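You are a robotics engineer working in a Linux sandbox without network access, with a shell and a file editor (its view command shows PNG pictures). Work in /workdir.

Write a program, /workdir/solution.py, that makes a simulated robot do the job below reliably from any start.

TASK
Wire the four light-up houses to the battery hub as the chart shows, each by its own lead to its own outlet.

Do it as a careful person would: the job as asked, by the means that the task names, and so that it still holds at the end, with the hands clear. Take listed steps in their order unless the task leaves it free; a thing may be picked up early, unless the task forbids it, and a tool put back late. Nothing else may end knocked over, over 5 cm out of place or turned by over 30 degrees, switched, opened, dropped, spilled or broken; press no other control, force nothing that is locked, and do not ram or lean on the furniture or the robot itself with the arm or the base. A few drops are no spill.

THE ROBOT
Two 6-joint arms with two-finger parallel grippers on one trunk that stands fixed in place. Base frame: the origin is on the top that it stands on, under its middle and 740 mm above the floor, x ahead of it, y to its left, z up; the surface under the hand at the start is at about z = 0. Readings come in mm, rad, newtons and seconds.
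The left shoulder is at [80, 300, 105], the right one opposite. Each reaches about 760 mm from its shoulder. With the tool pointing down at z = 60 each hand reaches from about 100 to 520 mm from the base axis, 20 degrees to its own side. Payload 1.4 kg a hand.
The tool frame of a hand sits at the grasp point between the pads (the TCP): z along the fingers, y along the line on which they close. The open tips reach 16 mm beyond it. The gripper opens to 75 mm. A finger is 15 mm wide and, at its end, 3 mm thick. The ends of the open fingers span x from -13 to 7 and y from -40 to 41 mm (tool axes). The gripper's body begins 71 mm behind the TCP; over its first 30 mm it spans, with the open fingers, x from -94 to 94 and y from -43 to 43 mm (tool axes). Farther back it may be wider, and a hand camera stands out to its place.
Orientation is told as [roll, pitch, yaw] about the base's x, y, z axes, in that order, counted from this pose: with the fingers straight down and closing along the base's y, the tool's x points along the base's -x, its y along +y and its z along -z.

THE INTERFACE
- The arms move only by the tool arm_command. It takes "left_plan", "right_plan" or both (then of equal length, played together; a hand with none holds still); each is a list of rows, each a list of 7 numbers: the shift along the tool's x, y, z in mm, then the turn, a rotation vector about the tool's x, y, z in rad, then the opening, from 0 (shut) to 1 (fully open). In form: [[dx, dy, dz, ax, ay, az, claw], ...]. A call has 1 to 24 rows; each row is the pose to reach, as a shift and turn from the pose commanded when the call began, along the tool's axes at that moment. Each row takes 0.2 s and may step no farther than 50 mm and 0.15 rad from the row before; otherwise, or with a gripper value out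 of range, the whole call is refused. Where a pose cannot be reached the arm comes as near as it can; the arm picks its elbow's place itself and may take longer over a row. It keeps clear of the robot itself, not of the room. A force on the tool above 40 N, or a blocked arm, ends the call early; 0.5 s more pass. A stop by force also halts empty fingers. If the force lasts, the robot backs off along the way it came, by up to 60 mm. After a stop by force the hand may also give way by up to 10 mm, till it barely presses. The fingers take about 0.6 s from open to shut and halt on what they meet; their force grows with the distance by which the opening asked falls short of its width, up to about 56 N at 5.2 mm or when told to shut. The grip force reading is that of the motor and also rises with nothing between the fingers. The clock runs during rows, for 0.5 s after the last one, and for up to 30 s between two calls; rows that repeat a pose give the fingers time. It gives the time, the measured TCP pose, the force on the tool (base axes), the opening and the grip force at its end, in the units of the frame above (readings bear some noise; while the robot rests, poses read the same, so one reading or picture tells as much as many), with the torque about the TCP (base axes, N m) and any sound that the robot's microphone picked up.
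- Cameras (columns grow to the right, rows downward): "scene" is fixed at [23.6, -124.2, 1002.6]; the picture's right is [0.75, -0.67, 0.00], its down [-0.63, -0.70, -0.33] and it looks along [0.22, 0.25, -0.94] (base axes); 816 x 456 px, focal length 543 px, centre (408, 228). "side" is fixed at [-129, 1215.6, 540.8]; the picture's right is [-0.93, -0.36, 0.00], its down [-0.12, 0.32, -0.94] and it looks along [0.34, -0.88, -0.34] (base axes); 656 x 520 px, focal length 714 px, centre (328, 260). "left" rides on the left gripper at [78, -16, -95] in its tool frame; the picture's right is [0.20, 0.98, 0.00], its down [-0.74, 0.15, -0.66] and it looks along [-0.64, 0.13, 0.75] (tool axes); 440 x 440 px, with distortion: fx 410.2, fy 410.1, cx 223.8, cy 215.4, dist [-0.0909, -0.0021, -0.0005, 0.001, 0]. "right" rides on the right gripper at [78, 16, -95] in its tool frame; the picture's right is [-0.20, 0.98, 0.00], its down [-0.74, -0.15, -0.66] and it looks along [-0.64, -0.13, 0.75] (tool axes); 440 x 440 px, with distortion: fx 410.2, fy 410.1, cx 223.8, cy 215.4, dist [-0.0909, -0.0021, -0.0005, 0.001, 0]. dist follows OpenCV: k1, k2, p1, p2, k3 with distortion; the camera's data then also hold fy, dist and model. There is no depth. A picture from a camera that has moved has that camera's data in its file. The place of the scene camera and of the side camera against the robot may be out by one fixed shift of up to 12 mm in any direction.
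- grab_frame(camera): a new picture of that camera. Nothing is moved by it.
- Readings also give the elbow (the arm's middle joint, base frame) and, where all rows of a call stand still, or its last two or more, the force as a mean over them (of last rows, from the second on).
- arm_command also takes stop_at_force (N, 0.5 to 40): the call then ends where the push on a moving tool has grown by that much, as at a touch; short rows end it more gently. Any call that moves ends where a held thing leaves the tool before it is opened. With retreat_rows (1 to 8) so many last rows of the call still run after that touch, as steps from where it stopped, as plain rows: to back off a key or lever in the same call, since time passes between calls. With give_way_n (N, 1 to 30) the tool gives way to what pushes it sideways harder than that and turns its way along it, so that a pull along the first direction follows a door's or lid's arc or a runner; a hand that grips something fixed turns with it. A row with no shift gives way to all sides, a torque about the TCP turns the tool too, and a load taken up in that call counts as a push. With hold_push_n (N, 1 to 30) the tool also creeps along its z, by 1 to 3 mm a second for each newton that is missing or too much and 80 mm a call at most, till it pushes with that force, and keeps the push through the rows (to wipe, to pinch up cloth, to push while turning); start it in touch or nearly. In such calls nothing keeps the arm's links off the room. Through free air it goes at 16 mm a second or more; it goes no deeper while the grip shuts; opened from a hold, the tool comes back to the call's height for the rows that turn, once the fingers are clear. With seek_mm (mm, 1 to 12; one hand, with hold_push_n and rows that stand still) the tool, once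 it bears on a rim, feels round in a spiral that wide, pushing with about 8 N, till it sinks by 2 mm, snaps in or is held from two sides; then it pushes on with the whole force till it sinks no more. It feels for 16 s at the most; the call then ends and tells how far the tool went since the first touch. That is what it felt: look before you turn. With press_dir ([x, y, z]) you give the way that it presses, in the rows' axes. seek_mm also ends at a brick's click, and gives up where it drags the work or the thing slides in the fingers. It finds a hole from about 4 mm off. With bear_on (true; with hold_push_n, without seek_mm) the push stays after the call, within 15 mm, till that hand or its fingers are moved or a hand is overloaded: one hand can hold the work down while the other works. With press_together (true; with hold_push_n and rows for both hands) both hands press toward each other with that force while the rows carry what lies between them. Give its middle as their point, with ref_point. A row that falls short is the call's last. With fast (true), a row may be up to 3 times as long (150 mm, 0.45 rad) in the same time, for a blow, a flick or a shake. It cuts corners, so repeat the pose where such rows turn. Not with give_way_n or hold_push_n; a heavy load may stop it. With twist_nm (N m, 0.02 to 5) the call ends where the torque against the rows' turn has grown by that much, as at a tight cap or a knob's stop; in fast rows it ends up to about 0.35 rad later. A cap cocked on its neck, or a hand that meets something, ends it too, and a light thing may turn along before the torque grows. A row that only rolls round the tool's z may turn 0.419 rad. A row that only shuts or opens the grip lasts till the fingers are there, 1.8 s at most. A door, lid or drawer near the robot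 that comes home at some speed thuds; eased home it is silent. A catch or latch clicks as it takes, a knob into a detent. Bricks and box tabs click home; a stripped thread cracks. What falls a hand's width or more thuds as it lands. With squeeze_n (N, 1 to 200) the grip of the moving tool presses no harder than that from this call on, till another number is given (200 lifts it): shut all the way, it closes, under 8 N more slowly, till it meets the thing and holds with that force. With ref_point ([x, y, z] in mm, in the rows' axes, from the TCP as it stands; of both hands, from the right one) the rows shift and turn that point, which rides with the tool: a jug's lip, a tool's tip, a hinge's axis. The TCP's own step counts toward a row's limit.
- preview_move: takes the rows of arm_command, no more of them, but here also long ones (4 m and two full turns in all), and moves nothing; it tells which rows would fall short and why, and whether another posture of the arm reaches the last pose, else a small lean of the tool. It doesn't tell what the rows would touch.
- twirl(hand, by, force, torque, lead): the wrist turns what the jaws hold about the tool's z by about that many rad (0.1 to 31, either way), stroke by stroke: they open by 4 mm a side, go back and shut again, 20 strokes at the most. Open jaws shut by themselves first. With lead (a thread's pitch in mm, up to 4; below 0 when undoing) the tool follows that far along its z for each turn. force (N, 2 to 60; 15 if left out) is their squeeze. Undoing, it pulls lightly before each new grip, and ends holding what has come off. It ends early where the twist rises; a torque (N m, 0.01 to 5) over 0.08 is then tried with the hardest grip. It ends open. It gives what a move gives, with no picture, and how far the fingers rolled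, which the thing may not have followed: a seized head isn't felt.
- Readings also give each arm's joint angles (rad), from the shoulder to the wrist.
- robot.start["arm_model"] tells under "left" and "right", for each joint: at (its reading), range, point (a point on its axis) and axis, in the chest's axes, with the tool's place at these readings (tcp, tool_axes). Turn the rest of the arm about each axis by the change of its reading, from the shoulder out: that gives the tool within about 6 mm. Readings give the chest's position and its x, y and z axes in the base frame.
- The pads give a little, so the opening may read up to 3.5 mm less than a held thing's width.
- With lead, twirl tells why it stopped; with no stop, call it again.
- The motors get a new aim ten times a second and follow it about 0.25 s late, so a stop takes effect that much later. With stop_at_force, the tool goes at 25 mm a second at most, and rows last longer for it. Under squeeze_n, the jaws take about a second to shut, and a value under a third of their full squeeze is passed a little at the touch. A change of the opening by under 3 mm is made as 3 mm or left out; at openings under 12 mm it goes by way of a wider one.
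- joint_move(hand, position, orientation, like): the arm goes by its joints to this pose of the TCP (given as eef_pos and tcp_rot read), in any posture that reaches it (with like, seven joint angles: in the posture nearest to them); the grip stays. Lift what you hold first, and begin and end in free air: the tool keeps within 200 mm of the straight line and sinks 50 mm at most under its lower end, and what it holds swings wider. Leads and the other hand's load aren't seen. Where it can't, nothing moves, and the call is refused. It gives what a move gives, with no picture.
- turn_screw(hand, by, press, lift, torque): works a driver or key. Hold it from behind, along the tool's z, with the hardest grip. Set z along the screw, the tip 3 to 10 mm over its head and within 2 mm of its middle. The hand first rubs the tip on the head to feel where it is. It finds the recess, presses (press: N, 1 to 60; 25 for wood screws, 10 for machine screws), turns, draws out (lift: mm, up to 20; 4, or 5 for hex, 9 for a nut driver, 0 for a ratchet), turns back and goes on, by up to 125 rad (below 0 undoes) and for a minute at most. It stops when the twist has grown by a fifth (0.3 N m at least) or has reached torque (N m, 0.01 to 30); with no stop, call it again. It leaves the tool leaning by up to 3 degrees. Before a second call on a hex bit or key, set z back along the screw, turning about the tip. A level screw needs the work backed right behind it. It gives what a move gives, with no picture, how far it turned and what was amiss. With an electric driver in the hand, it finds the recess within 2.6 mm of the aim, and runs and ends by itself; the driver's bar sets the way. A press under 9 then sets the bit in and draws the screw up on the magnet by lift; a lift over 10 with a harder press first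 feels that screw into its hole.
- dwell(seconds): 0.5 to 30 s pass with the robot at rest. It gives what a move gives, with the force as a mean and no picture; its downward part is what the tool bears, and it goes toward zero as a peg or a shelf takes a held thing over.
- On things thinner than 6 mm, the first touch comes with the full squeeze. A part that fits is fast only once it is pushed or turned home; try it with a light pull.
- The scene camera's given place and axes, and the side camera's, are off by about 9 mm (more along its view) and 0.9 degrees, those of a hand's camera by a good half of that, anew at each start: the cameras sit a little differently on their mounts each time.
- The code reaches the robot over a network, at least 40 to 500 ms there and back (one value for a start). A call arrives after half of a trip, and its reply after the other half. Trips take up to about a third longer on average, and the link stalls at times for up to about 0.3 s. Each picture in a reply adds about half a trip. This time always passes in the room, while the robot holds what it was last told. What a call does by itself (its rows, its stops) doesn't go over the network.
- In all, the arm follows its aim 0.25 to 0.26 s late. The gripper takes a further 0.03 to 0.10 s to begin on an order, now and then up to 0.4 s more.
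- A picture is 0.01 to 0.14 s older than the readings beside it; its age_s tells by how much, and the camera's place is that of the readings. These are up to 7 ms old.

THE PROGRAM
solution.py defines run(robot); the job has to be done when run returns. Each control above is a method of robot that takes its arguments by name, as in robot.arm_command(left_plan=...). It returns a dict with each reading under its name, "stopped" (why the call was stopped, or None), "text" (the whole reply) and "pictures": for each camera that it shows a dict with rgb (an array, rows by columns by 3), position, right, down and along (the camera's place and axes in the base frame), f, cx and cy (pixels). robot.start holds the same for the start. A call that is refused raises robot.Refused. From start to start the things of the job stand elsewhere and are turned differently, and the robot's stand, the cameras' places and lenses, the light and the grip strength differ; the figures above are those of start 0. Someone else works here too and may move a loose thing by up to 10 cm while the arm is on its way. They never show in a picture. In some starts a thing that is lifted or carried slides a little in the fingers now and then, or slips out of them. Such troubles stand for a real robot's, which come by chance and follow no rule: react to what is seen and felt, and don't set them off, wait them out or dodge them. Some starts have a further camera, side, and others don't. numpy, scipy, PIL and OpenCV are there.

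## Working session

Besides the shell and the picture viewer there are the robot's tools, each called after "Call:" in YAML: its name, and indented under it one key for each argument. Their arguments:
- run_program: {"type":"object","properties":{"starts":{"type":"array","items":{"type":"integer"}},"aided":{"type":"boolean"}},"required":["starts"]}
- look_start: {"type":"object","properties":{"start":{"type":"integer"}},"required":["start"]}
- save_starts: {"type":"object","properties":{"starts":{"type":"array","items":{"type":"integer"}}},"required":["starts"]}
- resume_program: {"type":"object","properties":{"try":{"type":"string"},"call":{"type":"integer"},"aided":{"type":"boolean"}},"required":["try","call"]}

Start 0 reads:
clock: 0.0
left_eef_pos: [398.0, 293.3, 113.2]
left_tcp_rot: [-0.014, 0.007, 0.007]
left_force: [-0.2, -1.5, 0.9]
left_ft_torque: [-0.01, -0.02, 0.0]
left_grip_width: 75.0
left_grasp_force: 0.2
left_joint angles: [0.01, 0.436, 0.0, 1.339, 1.374, 1.557, 0.017]
left_elbow: [192.0, 299.1, 344.0]
right_eef_pos: [399.4, -293.8, 121.4]
right_tcp_rot: [0.015, 0.016, -0.007]
right_force: [-0.6, 0.2, 0.2]
right_ft_torque: [0.04, -0.01, -0.01]
right_grip_width: 75.0
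right_grasp_force: 0.0
right_joint angles: [0.009, 0.452, 0.0, 1.285, 1.419, 1.555, 0.016]
right_elbow: [195.1, -299.1, 342.2]
chest position: [0.1, -0.1, 104.8]
chest axes: [[1.0, 0.0, 0.0], [0.0, 1.0, 0.0], [0.0, 0.0, 1.0]]
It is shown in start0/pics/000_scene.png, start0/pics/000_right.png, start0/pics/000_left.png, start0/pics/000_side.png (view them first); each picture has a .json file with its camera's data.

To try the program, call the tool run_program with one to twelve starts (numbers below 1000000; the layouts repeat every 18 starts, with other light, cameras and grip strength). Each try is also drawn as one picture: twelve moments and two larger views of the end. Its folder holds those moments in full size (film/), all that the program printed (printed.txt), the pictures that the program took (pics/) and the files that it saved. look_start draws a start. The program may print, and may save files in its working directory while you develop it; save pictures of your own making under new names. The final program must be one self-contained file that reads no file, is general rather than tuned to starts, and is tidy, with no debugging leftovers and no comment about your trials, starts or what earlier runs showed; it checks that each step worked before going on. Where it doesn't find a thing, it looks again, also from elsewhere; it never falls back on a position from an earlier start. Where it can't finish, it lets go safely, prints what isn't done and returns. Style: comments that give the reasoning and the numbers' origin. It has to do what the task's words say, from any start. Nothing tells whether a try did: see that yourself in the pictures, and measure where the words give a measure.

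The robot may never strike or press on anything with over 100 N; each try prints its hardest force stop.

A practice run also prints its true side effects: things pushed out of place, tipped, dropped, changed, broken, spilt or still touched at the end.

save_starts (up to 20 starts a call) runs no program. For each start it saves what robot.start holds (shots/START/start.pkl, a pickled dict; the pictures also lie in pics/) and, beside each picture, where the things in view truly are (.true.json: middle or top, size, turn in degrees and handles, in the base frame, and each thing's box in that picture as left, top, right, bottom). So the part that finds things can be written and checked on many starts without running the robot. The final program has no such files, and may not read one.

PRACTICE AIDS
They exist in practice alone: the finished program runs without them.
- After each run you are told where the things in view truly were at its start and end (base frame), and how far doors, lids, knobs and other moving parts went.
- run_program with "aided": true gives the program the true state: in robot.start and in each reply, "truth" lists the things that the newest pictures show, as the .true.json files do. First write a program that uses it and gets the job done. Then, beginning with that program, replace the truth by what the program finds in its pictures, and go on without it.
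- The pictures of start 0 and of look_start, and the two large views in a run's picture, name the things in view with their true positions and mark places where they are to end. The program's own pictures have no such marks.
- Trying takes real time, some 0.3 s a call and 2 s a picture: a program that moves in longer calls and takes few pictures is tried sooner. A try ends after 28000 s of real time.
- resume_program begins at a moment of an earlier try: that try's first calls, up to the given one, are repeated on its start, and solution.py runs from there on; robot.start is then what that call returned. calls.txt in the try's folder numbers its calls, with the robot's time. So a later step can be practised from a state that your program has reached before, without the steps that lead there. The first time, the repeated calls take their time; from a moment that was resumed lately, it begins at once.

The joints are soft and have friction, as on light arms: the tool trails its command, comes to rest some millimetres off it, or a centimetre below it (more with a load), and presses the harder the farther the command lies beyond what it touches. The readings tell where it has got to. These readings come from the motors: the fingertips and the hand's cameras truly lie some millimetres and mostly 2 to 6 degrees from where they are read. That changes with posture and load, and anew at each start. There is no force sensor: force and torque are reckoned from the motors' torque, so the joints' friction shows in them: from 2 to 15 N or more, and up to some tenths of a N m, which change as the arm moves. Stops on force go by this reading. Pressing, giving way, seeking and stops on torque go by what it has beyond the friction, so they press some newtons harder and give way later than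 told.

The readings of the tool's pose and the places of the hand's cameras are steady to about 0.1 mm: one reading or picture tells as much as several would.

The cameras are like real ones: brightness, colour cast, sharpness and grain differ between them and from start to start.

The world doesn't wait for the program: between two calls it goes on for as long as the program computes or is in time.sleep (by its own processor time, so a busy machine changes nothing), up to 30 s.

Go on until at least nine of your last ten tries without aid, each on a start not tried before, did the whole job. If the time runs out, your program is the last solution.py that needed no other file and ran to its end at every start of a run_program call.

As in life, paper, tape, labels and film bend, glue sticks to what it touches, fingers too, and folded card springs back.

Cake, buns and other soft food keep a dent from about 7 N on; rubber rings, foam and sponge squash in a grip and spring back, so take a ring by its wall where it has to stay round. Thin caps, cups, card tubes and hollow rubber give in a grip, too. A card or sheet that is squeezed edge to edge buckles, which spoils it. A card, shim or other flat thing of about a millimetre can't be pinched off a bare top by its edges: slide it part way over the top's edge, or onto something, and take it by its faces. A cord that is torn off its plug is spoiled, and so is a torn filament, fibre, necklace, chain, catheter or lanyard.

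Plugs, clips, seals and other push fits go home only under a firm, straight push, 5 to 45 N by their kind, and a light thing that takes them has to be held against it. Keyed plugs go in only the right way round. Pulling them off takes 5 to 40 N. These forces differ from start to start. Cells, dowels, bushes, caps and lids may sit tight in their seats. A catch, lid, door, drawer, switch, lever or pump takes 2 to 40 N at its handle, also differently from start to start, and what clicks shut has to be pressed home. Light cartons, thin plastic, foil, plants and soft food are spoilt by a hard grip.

```bash
cd /workdir; ls -laR . | head -50; cat start0/pics/*.json; nproc; free -g; python3 -c "import cv2, numpy, scipy; print(cv2.__version__, numpy.__version__, scipy.__version__)"; pip list 2>/dev/null
```

```text
.:
total 16
drwxr-xr-x  4 agent agent 4096 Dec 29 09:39 .
drwxr-xr-x 22 root  root  4096 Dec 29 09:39 ..
drwxr-xr-x  2 agent agent 4096 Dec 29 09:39 pics
drwxr-xr-x  3 agent agent 4096 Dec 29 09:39 start0

./pics:
total 8
drwxr-xr-x 2 agent agent 4096 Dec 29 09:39 .
drwxr-xr-x 4 agent agent 4096 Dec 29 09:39 ..

./start0:
total 12
drwxr-xr-x 3 agent agent 4096 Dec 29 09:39 .
drwxr-xr-x 4 agent agent 4096 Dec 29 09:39 ..
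drwxr-xr-x 2 agent agent 4096 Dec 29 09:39 pics

./start0/pics:
total 1504
drwxr-xr-x 2 agent agent   4096 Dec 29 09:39 .
drwxr-xr-x 3 agent agent   4096 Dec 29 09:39 ..
-rw-r--r-- 1 agent agent    274 Jan  1  1970 000_left.json
-rw-r--r-- 1 agent agent 254758 Jan  1  1970 000_left.png
-rw-r--r-- 1 agent agent    274 Jan  1  1970 000_right.json
-rw-r--r-- 1 agent agent 259714 Jan  1  1970 000_right.png
-rw-r--r-- 1 agent agent    196 Jan  1  1970 000_scene.json
-rw-r--r-- 1 agent agent 566755 Jan  1  1970 000_scene.png
-rw-r--r-- 1 agent agent    197 Jan  1  1970 000_side.json
-rw-r--r-- 1 agent agent 424998 Jan  1  1970 000_side.png
{"position": [321.1, 278.9, 208.0], "right": [-0.211, 0.9775, -0.0116], "down": [0.7422, 0.1679, 0.6488], "along": [0.6361, 0.1282, -0.7609], "f": 410.2, "cx": 223.8, "cy": 215.4, "fy": 410.1, "dist": [-0.0909, -0.0021, -0.0005, 0.001, 0], "model": "radial", "age_s": 0.075}{"position": [321.6, -277.6, 217.5], "right": [0.2085, 0.978, 0.0118], "down": [0.7478, -0.1671, 0.6425], "along": [0.6304, -0.1252, -0.7662], "f": 410.2, "cx": 223.8, "cy": 215.4, "fy": 410.1, "dist": [-0.0909, -0.0021, -0.0005, 0.001, 0], "model": "radial", "age_s": 0.08}{"position": [23.6, -124.2, 1002.6], "right": [0.7461, -0.6658, 0.0], "down": [-0.6276, -0.7033, -0.3339], "along": [0.2223, 0.2491, -0.9426], "f": 542.8, "cx": 408.0, "cy": 228.0, "age_s": 0.094}{"position": [-129.0, 1215.6, 540.8], "right": [-0.9325, -0.3611, 0.0], "down": [-0.1226, 0.3167, -0.9406], "along": [0.3397, -0.8771, -0.3396], "f": 714.3, "cx": 328.0, "cy": 260.0, "age_s": 0.09}2
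               total        used        free      shared  buff/cache   available
Mem:               3           0           3           0           0           3
Swap:              0           0           0
4.12.0 2.3.5 1.16.1
```

View /workdir/start0/pics/000_scene.png

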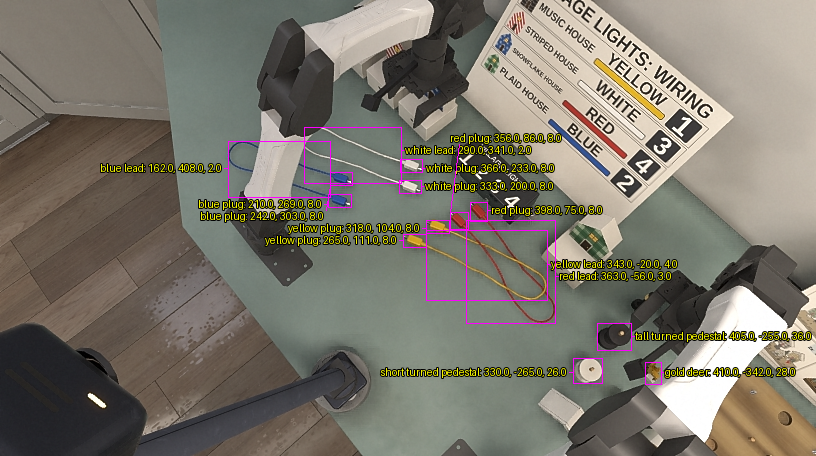

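View /workdir/start0/pics/000_right.png

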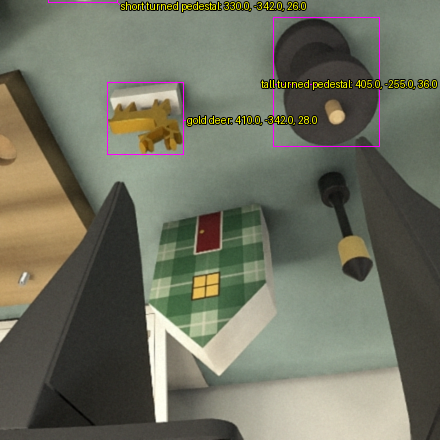

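View /workdir/start0/pics/000_left.png

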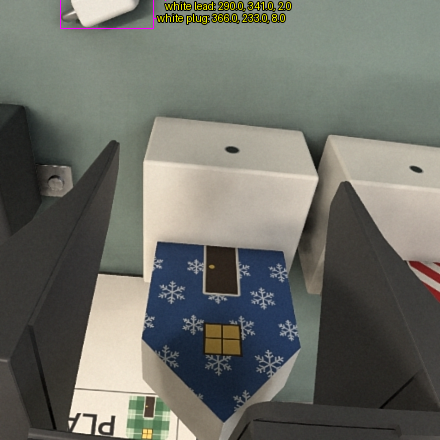

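View /workdir/start0/pics/000_side.png

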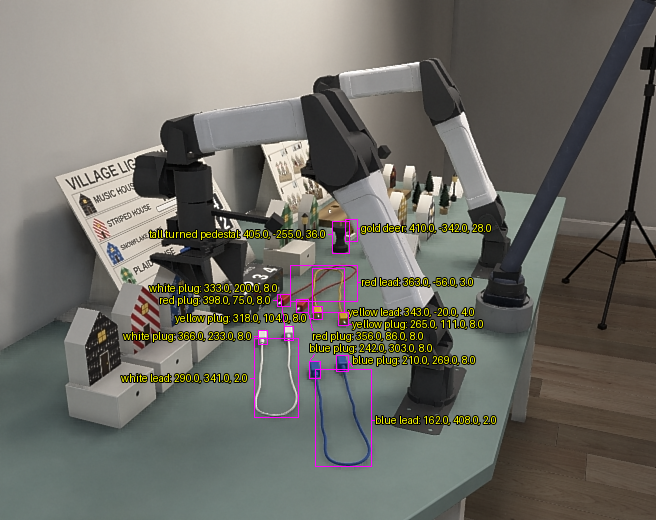

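Call:
save_starts:
  starts: [0,1,2,3,4,5,6,7,8,9,10,11,12,13,14,15,16,17]

```text
shots/0: start.pkl, pics/000_scene.true.json, pics/000_right.true.json, pics/000_left.true.json, pics/000_side.true.json
shots/1: start.pkl, pics/000_scene.true.json, pics/000_right.true.json, pics/000_left.true.json, pics/000_side.true.json
shots/2: start.pkl, pics/000_scene.true.json, pics/000_right.true.json, pics/000_left.true.json, pics/000_side.true.json
shots/3: start.pkl, pics/000_scene.true.json, pics/000_right.true.json, pics/000_left.true.json, pics/000_side.true.json
shots/4: start.pkl, pics/000_scene.true.json, pics/000_right.true.json, pics/000_left.true.json, pics/000_side.true.json
shots/5: start.pkl, pics/000_scene.true.json, pics/000_right.true.json, pics/000_left.true.json, pics/000_side.true.json
shots/6: start.pkl, pics/000_scene.true.json, pics/000_right.true.json, pics/000_left.true.json, pics/000_side.true.json
shots/7: start.pkl, pics/000_scene.true.json, pics/000_right.true.json, pics/000_left.true.json, pics/000_side.true.json
shots/8: start.pkl, pics/000_scene.true.json, pics/000_right.true.json, pics/000_left.true.json, pics/000_side.true.json
shots/9: start.pkl, pics/000_scene.true.json, pics/000_right.true.json, pics/000_left.true.json, pics/000_side.true.json
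shots/10: start.pkl, pics/000_scene.true.json, pics/000_right.true.json, pics/000_left.true.json, pics/000_side.true.json
shots/11: start.pkl, pics/000_scene.true.json, pics/000_right.true.json, pics/000_left.true.json, pics/000_side.true.json
shots/12: start.pkl, pics/000_scene.true.json, pics/000_right.true.json, pics/000_left.true.json, pics/000_side.true.json
shots/13: start.pkl, pics/000_scene.true.json, pics/000_right.true.json, pics/000_left.true.json, pics/000_side.true.json
shots/14: start.pkl, pics/000_scene.true.json, pics/000_right.true.json, pics/000_left.true.json, pics/000_side.true.json
shots/15: start.pkl, pics/000_scene.true.json, pics/000_right.true.json, pics/000_left.true.json, pics/000_side.true.json
shots/16: start.pkl, pics/000_scene.true.json, pics/000_right.true.json, pics/000_left.true.json, pics/000_side.true.json
shots/17: start.pkl, pics/000_scene.true.json, pics/000_right.true.json, pics/000_left.true.json, pics/000_side.true.json
```

```bash
cd /workdir; ls shots/0/pics; cat shots/0/pics/*.true.json; python3 -c "
import pickle
d=pickle.load(open('shots/0/start.pkl','rb'))
for k,v in d.items():
    if k=='pictures':
        for c,p in v.items(): print(c,{a:(b.shape if hasattr(b,'shape') else b) for a,b in p.items()})
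    else: print(k,':',v)
"
```

```text
000_left.json
000_left.png
000_left.true.json
000_right.json
000_right.png
000_right.true.json
000_scene.json
000_scene.png
000_scene.true.json
000_side.json
000_side.png
000_side.true.json
{"time_s": 0.0, "things": [{"name": "yellow lead", "centre": [343.0, -20.0, 4.0], "corners": [[327.0, 85.0, 8.0], [275.0, 92.0, 8.0], [360.0, -118.0, 5.0], [396.0, -105.0, 5.0]], "top_z": 8.0}, {"name": "yellow plug", "centre": [265.0, 111.0, 8.0], "size": [15.0, 15.0, 46.0], "yaw": 140.0, "tilt": 90, "foot_top_z": [0.0, 15.0]}, {"name": "yellow plug", "centre": [318.0, 104.0, 8.0], "size": [15.0, 15.0, 46.0], "yaw": -110.0, "tilt": 90, "foot_top_z": [0.0, 15.0]}, {"name": "white lead", "centre": [290.0, 341.0, 2.0], "corners": [[272.0, 436.0, 2.0], [234.0, 423.0, 2.0], [324.0, 219.0, 8.0], [357.0, 253.0, 8.0]], "top_z": 8.0, "box": [151, -17, 161, -14]}, {"name": "white plug", "centre": [333.0, 200.0, 8.0], "size": [15.0, 15.0, 46.0], "yaw": -78.0, "tilt": 90, "foot_top_z": [0.0, 15.0]}, {"name": "white plug", "centre": [366.0, 233.0, 8.0], "size": [15.0, 15.0, 46.0], "yaw": -62.0, "tilt": 90, "foot_top_z": [0.0, 15.0], "box": [60, -17, 153, 28]}, {"name": "red lead", "centre": [363.0, -56.0, 3.0], "corners": [[356.0, 65.0, 8.0], [333.0, -151.0, 2.0], [370.0, -156.0, 2.0], [397.0, 54.0, 8.0]], "top_z": 8.0}, {"name": "red plug", "centre": [356.0, 86.0, 8.0], "size": [15.0, 15.0, 46.0], "yaw": -89.0, "tilt": 89, "foot_top_z": [0.0, 16.0]}, {"name": "red plug", "centre": [398.0, 75.0, 8.0], "size": [15.0, 15.0, 46.0], "yaw": 49.0, "tilt": 90, "foot_top_z": [0.0, 15.0]}, {"name": "blue lead", "centre": [162.0, 408.0, 2.0], "corners": [[137.0, 505.0, 2.0], [101.0, 489.0, 2.0], [201.0, 288.0, 8.0], [232.0, 322.0, 8.0]], "top_z": 8.0}, {"name": "blue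 plug", "centre": [210.0, 269.0, 8.0], "size": [15.0, 15.0, 46.0], "yaw": -66.0, "tilt": 90, "foot_top_z": [0.0, 15.0]}, {"name": "blue plug", "centre": [242.0, 303.0, 8.0], "size": [15.0, 15.0, 46.0], "yaw": -69.0, "tilt": 90, "foot_top_z": [0.0, 15.0]}, {"name": "tall turned pedestal", "centre": [405.0, -255.0, 36.0], "size": [38.0, 38.0, 71.0], "yaw": 0.0, "tilt": 0, "foot_top_z": [0.0, 71.0]}, {"name": "gold deer", "centre": [410.0, -342.0, 28.0], "size": [41.0, 14.0, 56.0], "yaw": -95.0, "tilt": 0, "foot_top_z": [0.0, 56.0]}, {"name": "short turned pedestal", "centre": [330.0, -265.0, 26.0], "size": [38.0, 38.0, 51.0], "yaw": 0.0, "tilt": 0, "foot_top_z": [0.0, 51.0]}, {"name": "short turned pedestal", "centre": [330.0, -342.0, 26.0], "size": [38.0, 38.0, 51.0], "yaw": 0.0, "tilt": 0, "foot_top_z": [0.0, 51.0]}]}{"time_s": 0.0, "things": [{"name": "yellow lead", "centre": [343.0, -20.0, 4.0], "corners": [[327.0, 85.0, 8.0], [275.0, 92.0, 8.0], [360.0, -118.0, 5.0], [396.0, -105.0, 5.0]], "top_z": 8.0}, {"name": "yellow plug", "centre": [265.0, 111.0, 8.0], "size": [15.0, 15.0, 46.0], "yaw": 140.0, "tilt": 90, "foot_top_z": [0.0, 15.0]}, {"name": "yellow plug", "centre": [318.0, 104.0, 8.0], "size": [15.0, 15.0, 46.0], "yaw": -110.0, "tilt": 90, "foot_top_z": [0.0, 15.0]}, {"name": "white lead", "centre": [290.0, 341.0, 2.0], "corners": [[272.0, 436.0, 2.0], [234.0, 423.0, 2.0], [324.0, 219.0, 8.0], [357.0, 253.0, 8.0]], "top_z": 8.0}, {"name": "white plug", "centre": [333.0, 200.0, 8.0], "size": [15.0, 15.0, 46.0], "yaw": -78.0, "tilt": 90, "foot_top_z": [0.0, 15.0]}, {"name": "white plug", "centre": [366.0, 233.0, 8.0], "size": [15.0, 15.0, 46.0], "yaw": -62.0, "tilt": 90, "foot_top_z": [0.0, 15.0]}, {"name": "red lead", "centre": [363.0, -56.0, 3.0], "corners": [[356.0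, 65.0, 8.0], [333.0, -151.0, 2.0], [370.0, -156.0, 2.0], [397.0, 54.0, 8.0]], "top_z": 8.0}, {"name": "red plug", "centre": [356.0, 86.0, 8.0], "size": [15.0, 15.0, 46.0], "yaw": -89.0, "tilt": 89, "foot_top_z": [0.0, 16.0]}, {"name": "red plug", "centre": [398.0, 75.0, 8.0], "size": [15.0, 15.0, 46.0], "yaw": 49.0, "tilt": 90, "foot_top_z": [0.0, 15.0]}, {"name": "blue lead", "centre": [162.0, 408.0, 2.0], "corners": [[137.0, 505.0, 2.0], [101.0, 489.0, 2.0], [201.0, 288.0, 8.0], [232.0, 322.0, 8.0]], "top_z": 8.0}, {"name": "blue plug", "centre": [210.0, 269.0, 8.0], "size": [15.0, 15.0, 46.0], "yaw": -66.0, "tilt": 90, "foot_top_z": [0.0, 15.0]}, {"name": "blue plug", "centre": [242.0, 303.0, 8.0], "size": [15.0, 15.0, 46.0], "yaw": -69.0, "tilt": 90, "foot_top_z": [0.0, 15.0]}, {"name": "tall turned pedestal", "centre": [405.0, -255.0, 36.0], "size": [38.0, 38.0, 71.0], "yaw": 0.0, "tilt": 0, "foot_top_z": [0.0, 71.0], "box": [273, 17, 379, 146]}, {"name": "gold deer", "centre": [410.0, -342.0, 28.0], "size": [41.0, 14.0, 56.0], "yaw": -95.0, "tilt": 0, "foot_top_z": [0.0, 56.0], "box": [107, 82, 183, 154]}, {"name": "short turned pedestal", "centre": [330.0, -265.0, 26.0], "size": [38.0, 38.0, 51.0], "yaw": 0.0, "tilt": 0, "foot_top_z": [0.0, 51.0]}, {"name": "short turned pedestal", "centre": [330.0, -342.0, 26.0], "size": [38.0, 38.0, 51.0], "yaw": 0.0, "tilt": 0, "foot_top_z": [0.0, 51.0], "box": [48, -16, 117, 2]}]}{"time_s": 0.0, "things": [{"name": "yellow lead", "centre": [343.0, -20.0, 4.0], "corners": [[327.0, 85.0, 8.0], [275.0, 92.0, 8.0], [360.0, -118.0, 5.0], [396.0, -105.0, 5.0]], "top_z": 8.0, "box": [426, 230, 547, 300]}, {"name": "yellow plug", "centre": [265.0, 111.0, 8.0], "size": [15.0, 15.0, 46.0], "yaw": 140.0, "tilt": 90, "foot_top_z": [0.0,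 15.0], "box": [403, 234, 426, 247]}, {"name": "yellow plug", "centre": [318.0, 104.0, 8.0], "size": [15.0, 15.0, 46.0], "yaw": -110.0, "tilt": 90, "foot_top_z": [0.0, 15.0], "box": [426, 220, 449, 233]}, {"name": "white lead", "centre": [290.0, 341.0, 2.0], "corners": [[272.0, 436.0, 2.0], [234.0, 423.0, 2.0], [324.0, 219.0, 8.0], [357.0, 253.0, 8.0]], "top_z": 8.0, "box": [304, 127, 401, 183]}, {"name": "white plug", "centre": [333.0, 200.0, 8.0], "size": [15.0, 15.0, 46.0], "yaw": -78.0, "tilt": 90, "foot_top_z": [0.0, 15.0], "box": [399, 180, 421, 193]}, {"name": "white plug", "centre": [366.0, 233.0, 8.0], "size": [15.0, 15.0, 46.0], "yaw": -62.0, "tilt": 90, "foot_top_z": [0.0, 15.0], "box": [400, 159, 422, 172]}, {"name": "red lead", "centre": [363.0, -56.0, 3.0], "corners": [[356.0, 65.0, 8.0], [333.0, -151.0, 2.0], [370.0, -156.0, 2.0], [397.0, 54.0, 8.0]], "top_z": 8.0, "box": [466, 220, 555, 323]}, {"name": "red plug", "centre": [356.0, 86.0, 8.0], "size": [15.0, 15.0, 46.0], "yaw": -89.0, "tilt": 89, "foot_top_z": [0.0, 16.0], "box": [450, 212, 468, 229]}, {"name": "red plug", "centre": [398.0, 75.0, 8.0], "size": [15.0, 15.0, 46.0], "yaw": 49.0, "tilt": 90, "foot_top_z": [0.0, 15.0], "box": [470, 202, 487, 221]}, {"name": "blue lead", "centre": [162.0, 408.0, 2.0], "corners": [[137.0, 505.0, 2.0], [101.0, 489.0, 2.0], [201.0, 288.0, 8.0], [232.0, 322.0, 8.0]], "top_z": 8.0, "box": [228, 141, 330, 197]}, {"name": "blue plug", "centre": [210.0, 269.0, 8.0], "size": [15.0, 15.0, 46.0], "yaw": -66.0, "tilt": 90, "foot_top_z": [0.0, 15.0], "box": [328, 194, 351, 207]}, {"name": "blue plug", "centre": [242.0, 303.0, 8.0], "size": [15.0, 15.0, 46.0], "yaw": -69.0, "tilt": 90, "foot_top_z": [0.0, 15.0], "box": [330, 172, 352, 185]}, {"name": "tall turned pedestal",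 "centre": [405.0, -255.0, 36.0], "size": [38.0, 38.0, 71.0], "yaw": 0.0, "tilt": 0, "foot_top_z": [0.0, 71.0], "box": [597, 323, 631, 350]}, {"name": "gold deer", "centre": [410.0, -342.0, 28.0], "size": [41.0, 14.0, 56.0], "yaw": -95.0, "tilt": 0, "foot_top_z": [0.0, 56.0], "box": [645, 362, 661, 384]}, {"name": "short turned pedestal", "centre": [330.0, -265.0, 26.0], "size": [38.0, 38.0, 51.0], "yaw": 0.0, "tilt": 0, "foot_top_z": [0.0, 51.0], "box": [573, 358, 602, 383]}, {"name": "short turned pedestal", "centre": [330.0, -342.0, 26.0], "size": [38.0, 38.0, 51.0], "yaw": 0.0, "tilt": 0, "foot_top_z": [0.0, 51.0]}]}{"time_s": 0.0, "things": [{"name": "yellow lead", "centre": [343.0, -20.0, 4.0], "corners": [[327.0, 85.0, 8.0], [275.0, 92.0, 8.0], [360.0, -118.0, 5.0], [396.0, -105.0, 5.0]], "top_z": 8.0, "box": [312, 268, 344, 312]}, {"name": "yellow plug", "centre": [265.0, 111.0, 8.0], "size": [15.0, 15.0, 46.0], "yaw": 140.0, "tilt": 90, "foot_top_z": [0.0, 15.0], "box": [338, 312, 348, 325]}, {"name": "yellow plug", "centre": [318.0, 104.0, 8.0], "size": [15.0, 15.0, 46.0], "yaw": -110.0, "tilt": 90, "foot_top_z": [0.0, 15.0], "box": [313, 306, 322, 319]}, {"name": "white lead", "centre": [290.0, 341.0, 2.0], "corners": [[272.0, 436.0, 2.0], [234.0, 423.0, 2.0], [324.0, 219.0, 8.0], [357.0, 253.0, 8.0]], "top_z": 8.0, "box": [254, 338, 298, 417]}, {"name": "white plug", "centre": [333.0, 200.0, 8.0], "size": [15.0, 15.0, 46.0], "yaw": -78.0, "tilt": 90, "foot_top_z": [0.0, 15.0], "box": [284, 326, 293, 340]}, {"name": "white plug", "centre": [366.0, 233.0, 8.0], "size": [15.0, 15.0, 46.0], "yaw": -62.0, "tilt": 90, "foot_top_z": [0.0, 15.0], "box": [258, 330, 267, 344]}, {"name": "red lead", "centre": [363.0, -56.0, 3.0], "corners": [[356.0, 65.0, 8.0], [333.0,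 -151.0, 2.0], [370.0, -156.0, 2.0], [397.0, 54.0, 8.0]], "top_z": 8.0, "box": [290, 265, 357, 301]}, {"name": "red plug", "centre": [356.0, 86.0, 8.0], "size": [15.0, 15.0, 46.0], "yaw": -89.0, "tilt": 89, "foot_top_z": [0.0, 16.0], "box": [296, 299, 308, 312]}, {"name": "red plug", "centre": [398.0, 75.0, 8.0], "size": [15.0, 15.0, 46.0], "yaw": 49.0, "tilt": 90, "foot_top_z": [0.0, 15.0], "box": [277, 294, 290, 306]}, {"name": "blue lead", "centre": [162.0, 408.0, 2.0], "corners": [[137.0, 505.0, 2.0], [101.0, 489.0, 2.0], [201.0, 288.0, 8.0], [232.0, 322.0, 8.0]], "top_z": 8.0, "box": [315, 369, 371, 466]}, {"name": "blue plug", "centre": [210.0, 269.0, 8.0], "size": [15.0, 15.0, 46.0], "yaw": -66.0, "tilt": 90, "foot_top_z": [0.0, 15.0], "box": [336, 355, 348, 371]}, {"name": "blue plug", "centre": [242.0, 303.0, 8.0], "size": [15.0, 15.0, 46.0], "yaw": -69.0, "tilt": 90, "foot_top_z": [0.0, 15.0], "box": [309, 361, 320, 378]}, {"name": "tall turned pedestal", "centre": [405.0, -255.0, 36.0], "size": [38.0, 38.0, 71.0], "yaw": 0.0, "tilt": 0, "foot_top_z": [0.0, 71.0], "box": [332, 221, 349, 253]}, {"name": "gold deer", "centre": [410.0, -342.0, 28.0], "size": [41.0, 14.0, 56.0], "yaw": -95.0, "tilt": 0, "foot_top_z": [0.0, 56.0], "box": [345, 219, 357, 241]}, {"name": "short turned pedestal", "centre": [330.0, -265.0, 26.0], "size": [38.0, 38.0, 51.0], "yaw": 0.0, "tilt": 0, "foot_top_z": [0.0, 51.0]}, {"name": "short turned pedestal", "centre": [330.0, -342.0, 26.0], "size": [38.0, 38.0, 51.0], "yaw": 0.0, "tilt": 0, "foot_top_z": [0.0, 51.0]}]}stopped : None
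text : clock: 0.0
left_eef_pos: [398.0, 293.3, 113.2]
left_tcp_rot: [-0.014, 0.007, 0.007]
left_force: [-0.2, -1.5, 0.9]
left_ft_torque: [-0.01, -0.02, 0.0]
left_grip_width: 75.0
left_grasp_force: 0.2
left_joint angles: [0.01, 0.436, 0.0, 1.339, 1.374, 1.557, 0.017]
left_elbow: [192.0, 299.1, 344.0]
right_eef_pos: [399.4, -293.8, 121.4]
right_tcp_rot: [0.015, 0.016, -0.007]
right_force: [-0.6, 0.2, 0.2]
right_ft_torque: [0.04, -0.01, -0.01]
right_grip_width: 75.0
right_grasp_force: 0.0
right_joint angles: [0.009, 0.452, 0.0, 1.285, 1.419, 1.555, 0.016]
right_elbow: [195.1, -299.1, 342.2]
chest position: [0.1, -0.1, 104.8]
chest axes: [[1.0, 0.0, 0.0], [0.0, 1.0, 0.0], [0.0, 0.0, 1.0]]
clock : 0.0
left_eef_pos : [398.0, 293.3, 113.2]
left_tcp_rot : [-0.014, 0.007, 0.007]
left_force : [-0.2, -1.5, 0.9]
left_ft_torque : [-0.01, -0.02, 0.0]
left_grip_width : 75.0
left_grasp_force : 0.2
left_joint angles : [0.01, 0.436, 0.0, 1.339, 1.374, 1.557, 0.017]
left_elbow : [192.0, 299.1, 344.0]
right_eef_pos : [399.4, -293.8, 121.4]
right_tcp_rot : [0.015, 0.016, -0.007]
right_force : [-0.6, 0.2, 0.2]
right_ft_torque : [0.04, -0.01, -0.01]
right_grip_width : 75.0
right_grasp_force : 0.0
right_joint angles : [0.009, 0.452, 0.0, 1.285, 1.419, 1.555, 0.016]
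right_elbow : [195.1, -299.1, 342.2]
chest position : [0.1, -0.1, 104.8]
chest axes : [[1.0, 0.0, 0.0], [0.0, 1.0, 0.0], [0.0, 0.0, 1.0]]
scene {'position': (3,), 'right': (3,), 'down': (3,), 'along': (3,), 'f': 542.8, 'cx': 408.0, 'cy': 228.0, 'age_s': 0.094, 'rgb': (456, 816, 3)}
right {'position': (3,), 'right': (3,), 'down': (3,), 'along': (3,), 'f': 410.2, 'cx': 223.8, 'cy': 215.4, 'fy': 410.1, 'dist': (5,), 'model': 'radial', 'age_s': 0.08, 'rgb': (440, 440, 3)}
left {'position': (3,), 'right': (3,), 'down': (3,), 'along': (3,), 'f': 410.2, 'cx': 223.8, 'cy': 215.4, 'fy': 410.1, 'dist': (5,), 'model': 'radial', 'age_s': 0.075, 'rgb': (440, 440, 3)}
side {'position': (3,), 'right': (3,), 'down': (3,), 'along': (3,), 'f': 714.3, 'cx': 328.0, 'cy': 260.0, 'age_s': 0.09, 'rgb': (520, 656, 3)}
arm_model : {'left': {'at': [0.01065, 0.43703, 0.0, 1.33849, 1.37305, 1.55683, 0.01815], 'range': [[-2.58309, 3.01942], [-1.53589, 2.05949], [0.0, 0.0], [0.03491, 3.05433], [-1.53589, 1.53589], [0.03491, 3.10669], [-2.05949, 2.05949]], 'point': [[60.0, 300.0, -40.9], [80.0, 299.8, 0.0], [80.0, 299.8, 0.0], [191.7, 298.6, 239.2], [443.8, 295.9, 248.1], [482.8, 295.5, 173.9], [443.0, 295.5, 138.8]], 'axis': [[0.0, 0.0, -1.0], [0.0106, 0.9999, 0.0], [0.0, 0.0, 0.0], [0.0106, 0.9999, 0.0], [0.0106, 0.9999, 0.0], [0.9999, -0.0106, -0.007], [0.0072, 0.0138, 0.9999]], 'slides': [False, False, False, False, False, False, False], 'tcp': [398.1, 293.3, 8.2], 'tool_axes': [[-0.9999, -0.0075, 0.0073], [-0.0076, 0.9999, -0.0138], [-0.0072, -0.0138, -0.9999]]}, 'right': {'at': [0.00873, 0.45256, 0.0, 1.28474, 1.41965, 1.55561, 0.01518], 'range': [[-2.58309, 3.01942], [-1.53589, 2.05949], [0.0, 0.0], [0.03491, 3.05433], [-1.53589, 1.53589], [0.03491, 3.10669], [-2.05949, 2.05949]], 'point': [[60.0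, -300.0, -40.9], [80.0, -299.8, 0.0], [80.0, -299.8, 0.0], [195.4, -298.8, 237.5], [447.0, -296.6, 256.0], [485.3, -296.3, 181.4], [445.3, -296.1, 146.7]], 'axis': [[0.0, 0.0, 1.0], [-0.0088, 1.0, 0.0], [0.0, 0.0, 0.0], [-0.0088, 1.0, 0.0], [-0.0088, 1.0, 0.0], [-0.9998, -0.0088, 0.0154], [-0.0156, 0.015, -0.9998]], 'slides': [False, False, False, False, False, False, False], 'tcp': [399.3, -293.8, 16.4], 'tool_axes': [[-0.9999, 0.0063, 0.0157], [0.0066, 0.9999, 0.0149], [-0.0156, 0.015, -0.9998]]}}
```

View /workdir/shots/0/pics/000_scene.png

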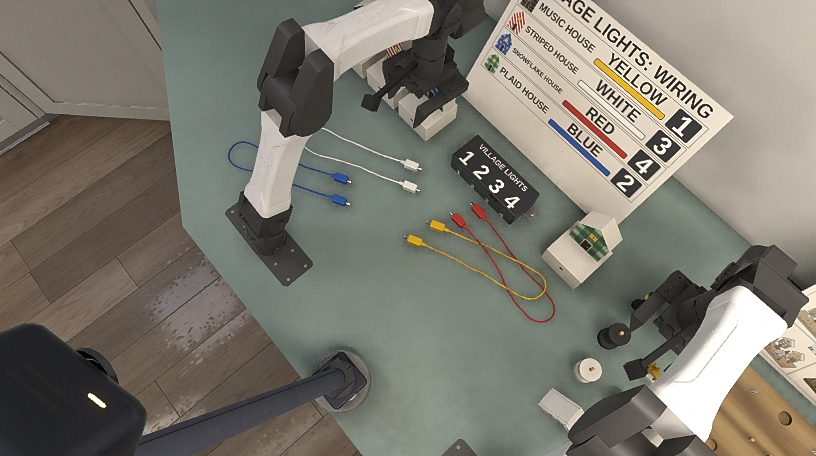

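```bash
cd /workdir; mkdir -p dev; python3 -c "
import cv2, numpy as np
for g in range(3):
    ims=[cv2.imread(f'shots/{s}/pics/000_scene.png') for s in range(g*6,g*6+6)]
    print([i.shape for i in ims])
    H=max(i.shape[0] for i in ims);W=max(i.shape[1] for i in ims)
    out=np.zeros((H*3,W*2,3),np.uint8)
    for k,i in enumerate(ims):
        out[(k//2)*H:(k//2)*H+i.shape[0],(k%2)*W:(k%2)*W+i.shape[1]]=i
        cv2.putText(out,str(g*6+k),((k%2)*W+10,(k//2)*H+30),0,1,(0,255,255),2)
    cv2.imwrite(f'dev/scenes{g}.png',out)
"; for s in $(seq 0 17); do cat shots/$s/pics/000_scene.json; echo; done
```

```text
[(456, 816, 3), (456, 816, 3), (456, 816, 3), (456, 816, 3), (456, 816, 3), (456, 816, 3)]
[(456, 816, 3), (456, 816, 3), (456, 816, 3), (456, 816, 3), (456, 816, 3), (456, 816, 3)]
[(456, 816, 3), (456, 816, 3), (456, 816, 3), (456, 816, 3), (456, 816, 3), (456, 816, 3)]
{"position": [23.6, -124.2, 1002.6], "right": [0.7461, -0.6658, 0.0], "down": [-0.6276, -0.7033, -0.3339], "along": [0.2223, 0.2491, -0.9426], "f": 542.8, "cx": 408.0, "cy": 228.0, "age_s": 0.094}
{"position": [14.5, -113.0, 969.2], "right": [0.6339, -0.7734, 0.0], "down": [-0.7375, -0.6044, -0.3014], "along": [0.2331, 0.191, -0.9535], "f": 449.6, "cx": 408.0, "cy": 228.0, "age_s": 0.102}
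{"position": [73.4, -92.7, 1008.8], "right": [0.7622, -0.6474, 0.0], "down": [-0.6304, -0.7422, -0.2275], "along": [0.1473, 0.1734, -0.9738], "f": 502.7, "cx": 408.0, "cy": 228.0, "age_s": 0.035}
{"position": [53.7, -135.1, 985.9], "right": [0.6563, -0.7545, 0.0], "down": [-0.7329, -0.6375, -0.2376], "along": [0.1793, 0.1559, -0.9714], "f": 518.5, "cx": 408.0, "cy": 228.0, "age_s": 0.074}
{"position": [106.1, 870.8, 317.2], "right": [-0.9804, -0.1971, 0.0], "down": [-0.0532, 0.2643, -0.963], "along": [0.1898, -0.9441, -0.2696], "f": 626.4, "cx": 408.0, "cy": 228.0, "age_s": 0.039}
{"position": [238.8, 858.7, 442.7], "right": [-0.9992, 0.0396, 0.0], "down": [0.0174, 0.4387, -0.8985], "along": [-0.0356, -0.8977, -0.4391], "f": 626.4, "cx": 408.0, "cy": 228.0, "age_s": 0.066}
{"position": [41.0, 4.1, 995.2], "right": [0.269, -0.9631, 0.0], "down": [-0.9362, -0.2615, -0.2347], "along": [0.226, 0.0631, -0.9721], "f": 496.2, "cx": 408.0, "cy": 228.0, "age_s": 0.062}
{"position": [50.1, -17.5, 996.1], "right": [0.3983, -0.9173, 0.0], "down": [-0.8954, -0.3888, -0.2168], "along": [0.1989, 0.0864, -0.9762], "f": 479.1, "cx": 408.0, "cy": 228.0, "age_s": 0.035}
{"position": [13.9, -74.4, 983.1], "right": [0.5345, -0.8452, 0.0], "down": [-0.8164, -0.5163, -0.2588], "along": [0.2187, 0.1383, -0.9659], "f": 487.1, "cx": 408.0, "cy": 228.0, "age_s": 0.036}
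{"position": [-116.4, -204.8, 1283.6], "right": [0.6161, -0.7876, 0.0], "down": [-0.7396, -0.5786, -0.3439], "along": [0.2708, 0.2119, -0.939], "f": 626.4, "cx": 408.0, "cy": 228.0, "age_s": 0.07}
{"position": [67.2, 847.9, 376.5], "right": [-0.9649, -0.2628, 0.0], "down": [-0.0834, 0.3062, -0.9483], "along": [0.2492, -0.915, -0.3174], "f": 626.4, "cx": 408.0, "cy": 228.0, "age_s": 0.075}
{"position": [18.8, -146.4, 980.1], "right": [0.7451, -0.6669, 0.0], "down": [-0.6307, -0.7047, -0.325], "along": [0.2168, 0.2422, -0.9457], "f": 527.7, "cx": 408.0, "cy": 228.0, "age_s": 0.084}
{"position": [218.0, 866.0, 411.1], "right": [-1.0, 0.0, 0.0], "down": [0.0, 0.4008, -0.9162], "along": [0.0, -0.9162, -0.4008], "f": 626.4, "cx": 408.0, "cy": 228.0, "age_s": 0.026}
{"position": [116.7, 868.0, 328.2], "right": [-0.9837, -0.18, 0.0], "down": [-0.048, 0.2621, -0.9638], "along": [0.1734, -0.9481, -0.2665], "f": 626.4, "cx": 408.0, "cy": 228.0, "age_s": 0.073}
{"position": [-115.7, 96.4, 1452.0], "right": [0.2877, -0.9577, 0.0], "down": [-0.9111, -0.2737, -0.3082], "along": [0.2952, 0.0887, -0.9513], "f": 626.4, "cx": 408.0, "cy": 228.0, "age_s": 0.095}
{"position": [79.7, -30.4, 999.7], "right": [0.509, -0.8608, 0.0], "down": [-0.8466, -0.5006, -0.1807], "along": [0.1556, 0.092, -0.9835], "f": 461.7, "cx": 408.0, "cy": 228.0, "age_s": 0.13}
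{"position": [142.3, 35.4, 1017.5], "right": [0.0441, -0.999, 0.0], "down": [-0.9903, -0.0437, -0.1322], "along": [0.1321, 0.0058, -0.9912], "f": 545.6, "cx": 408.0, "cy": 228.0, "age_s": 0.039}
{"position": [20.6, -22.4, 990.1], "right": [0.3515, -0.9362, 0.0], "down": [-0.9073, -0.3406, -0.2467], "along": [0.2309, 0.0867, -0.9691], "f": 499.0, "cx": 408.0, "cy": 228.0, "age_s": 0.09}
```

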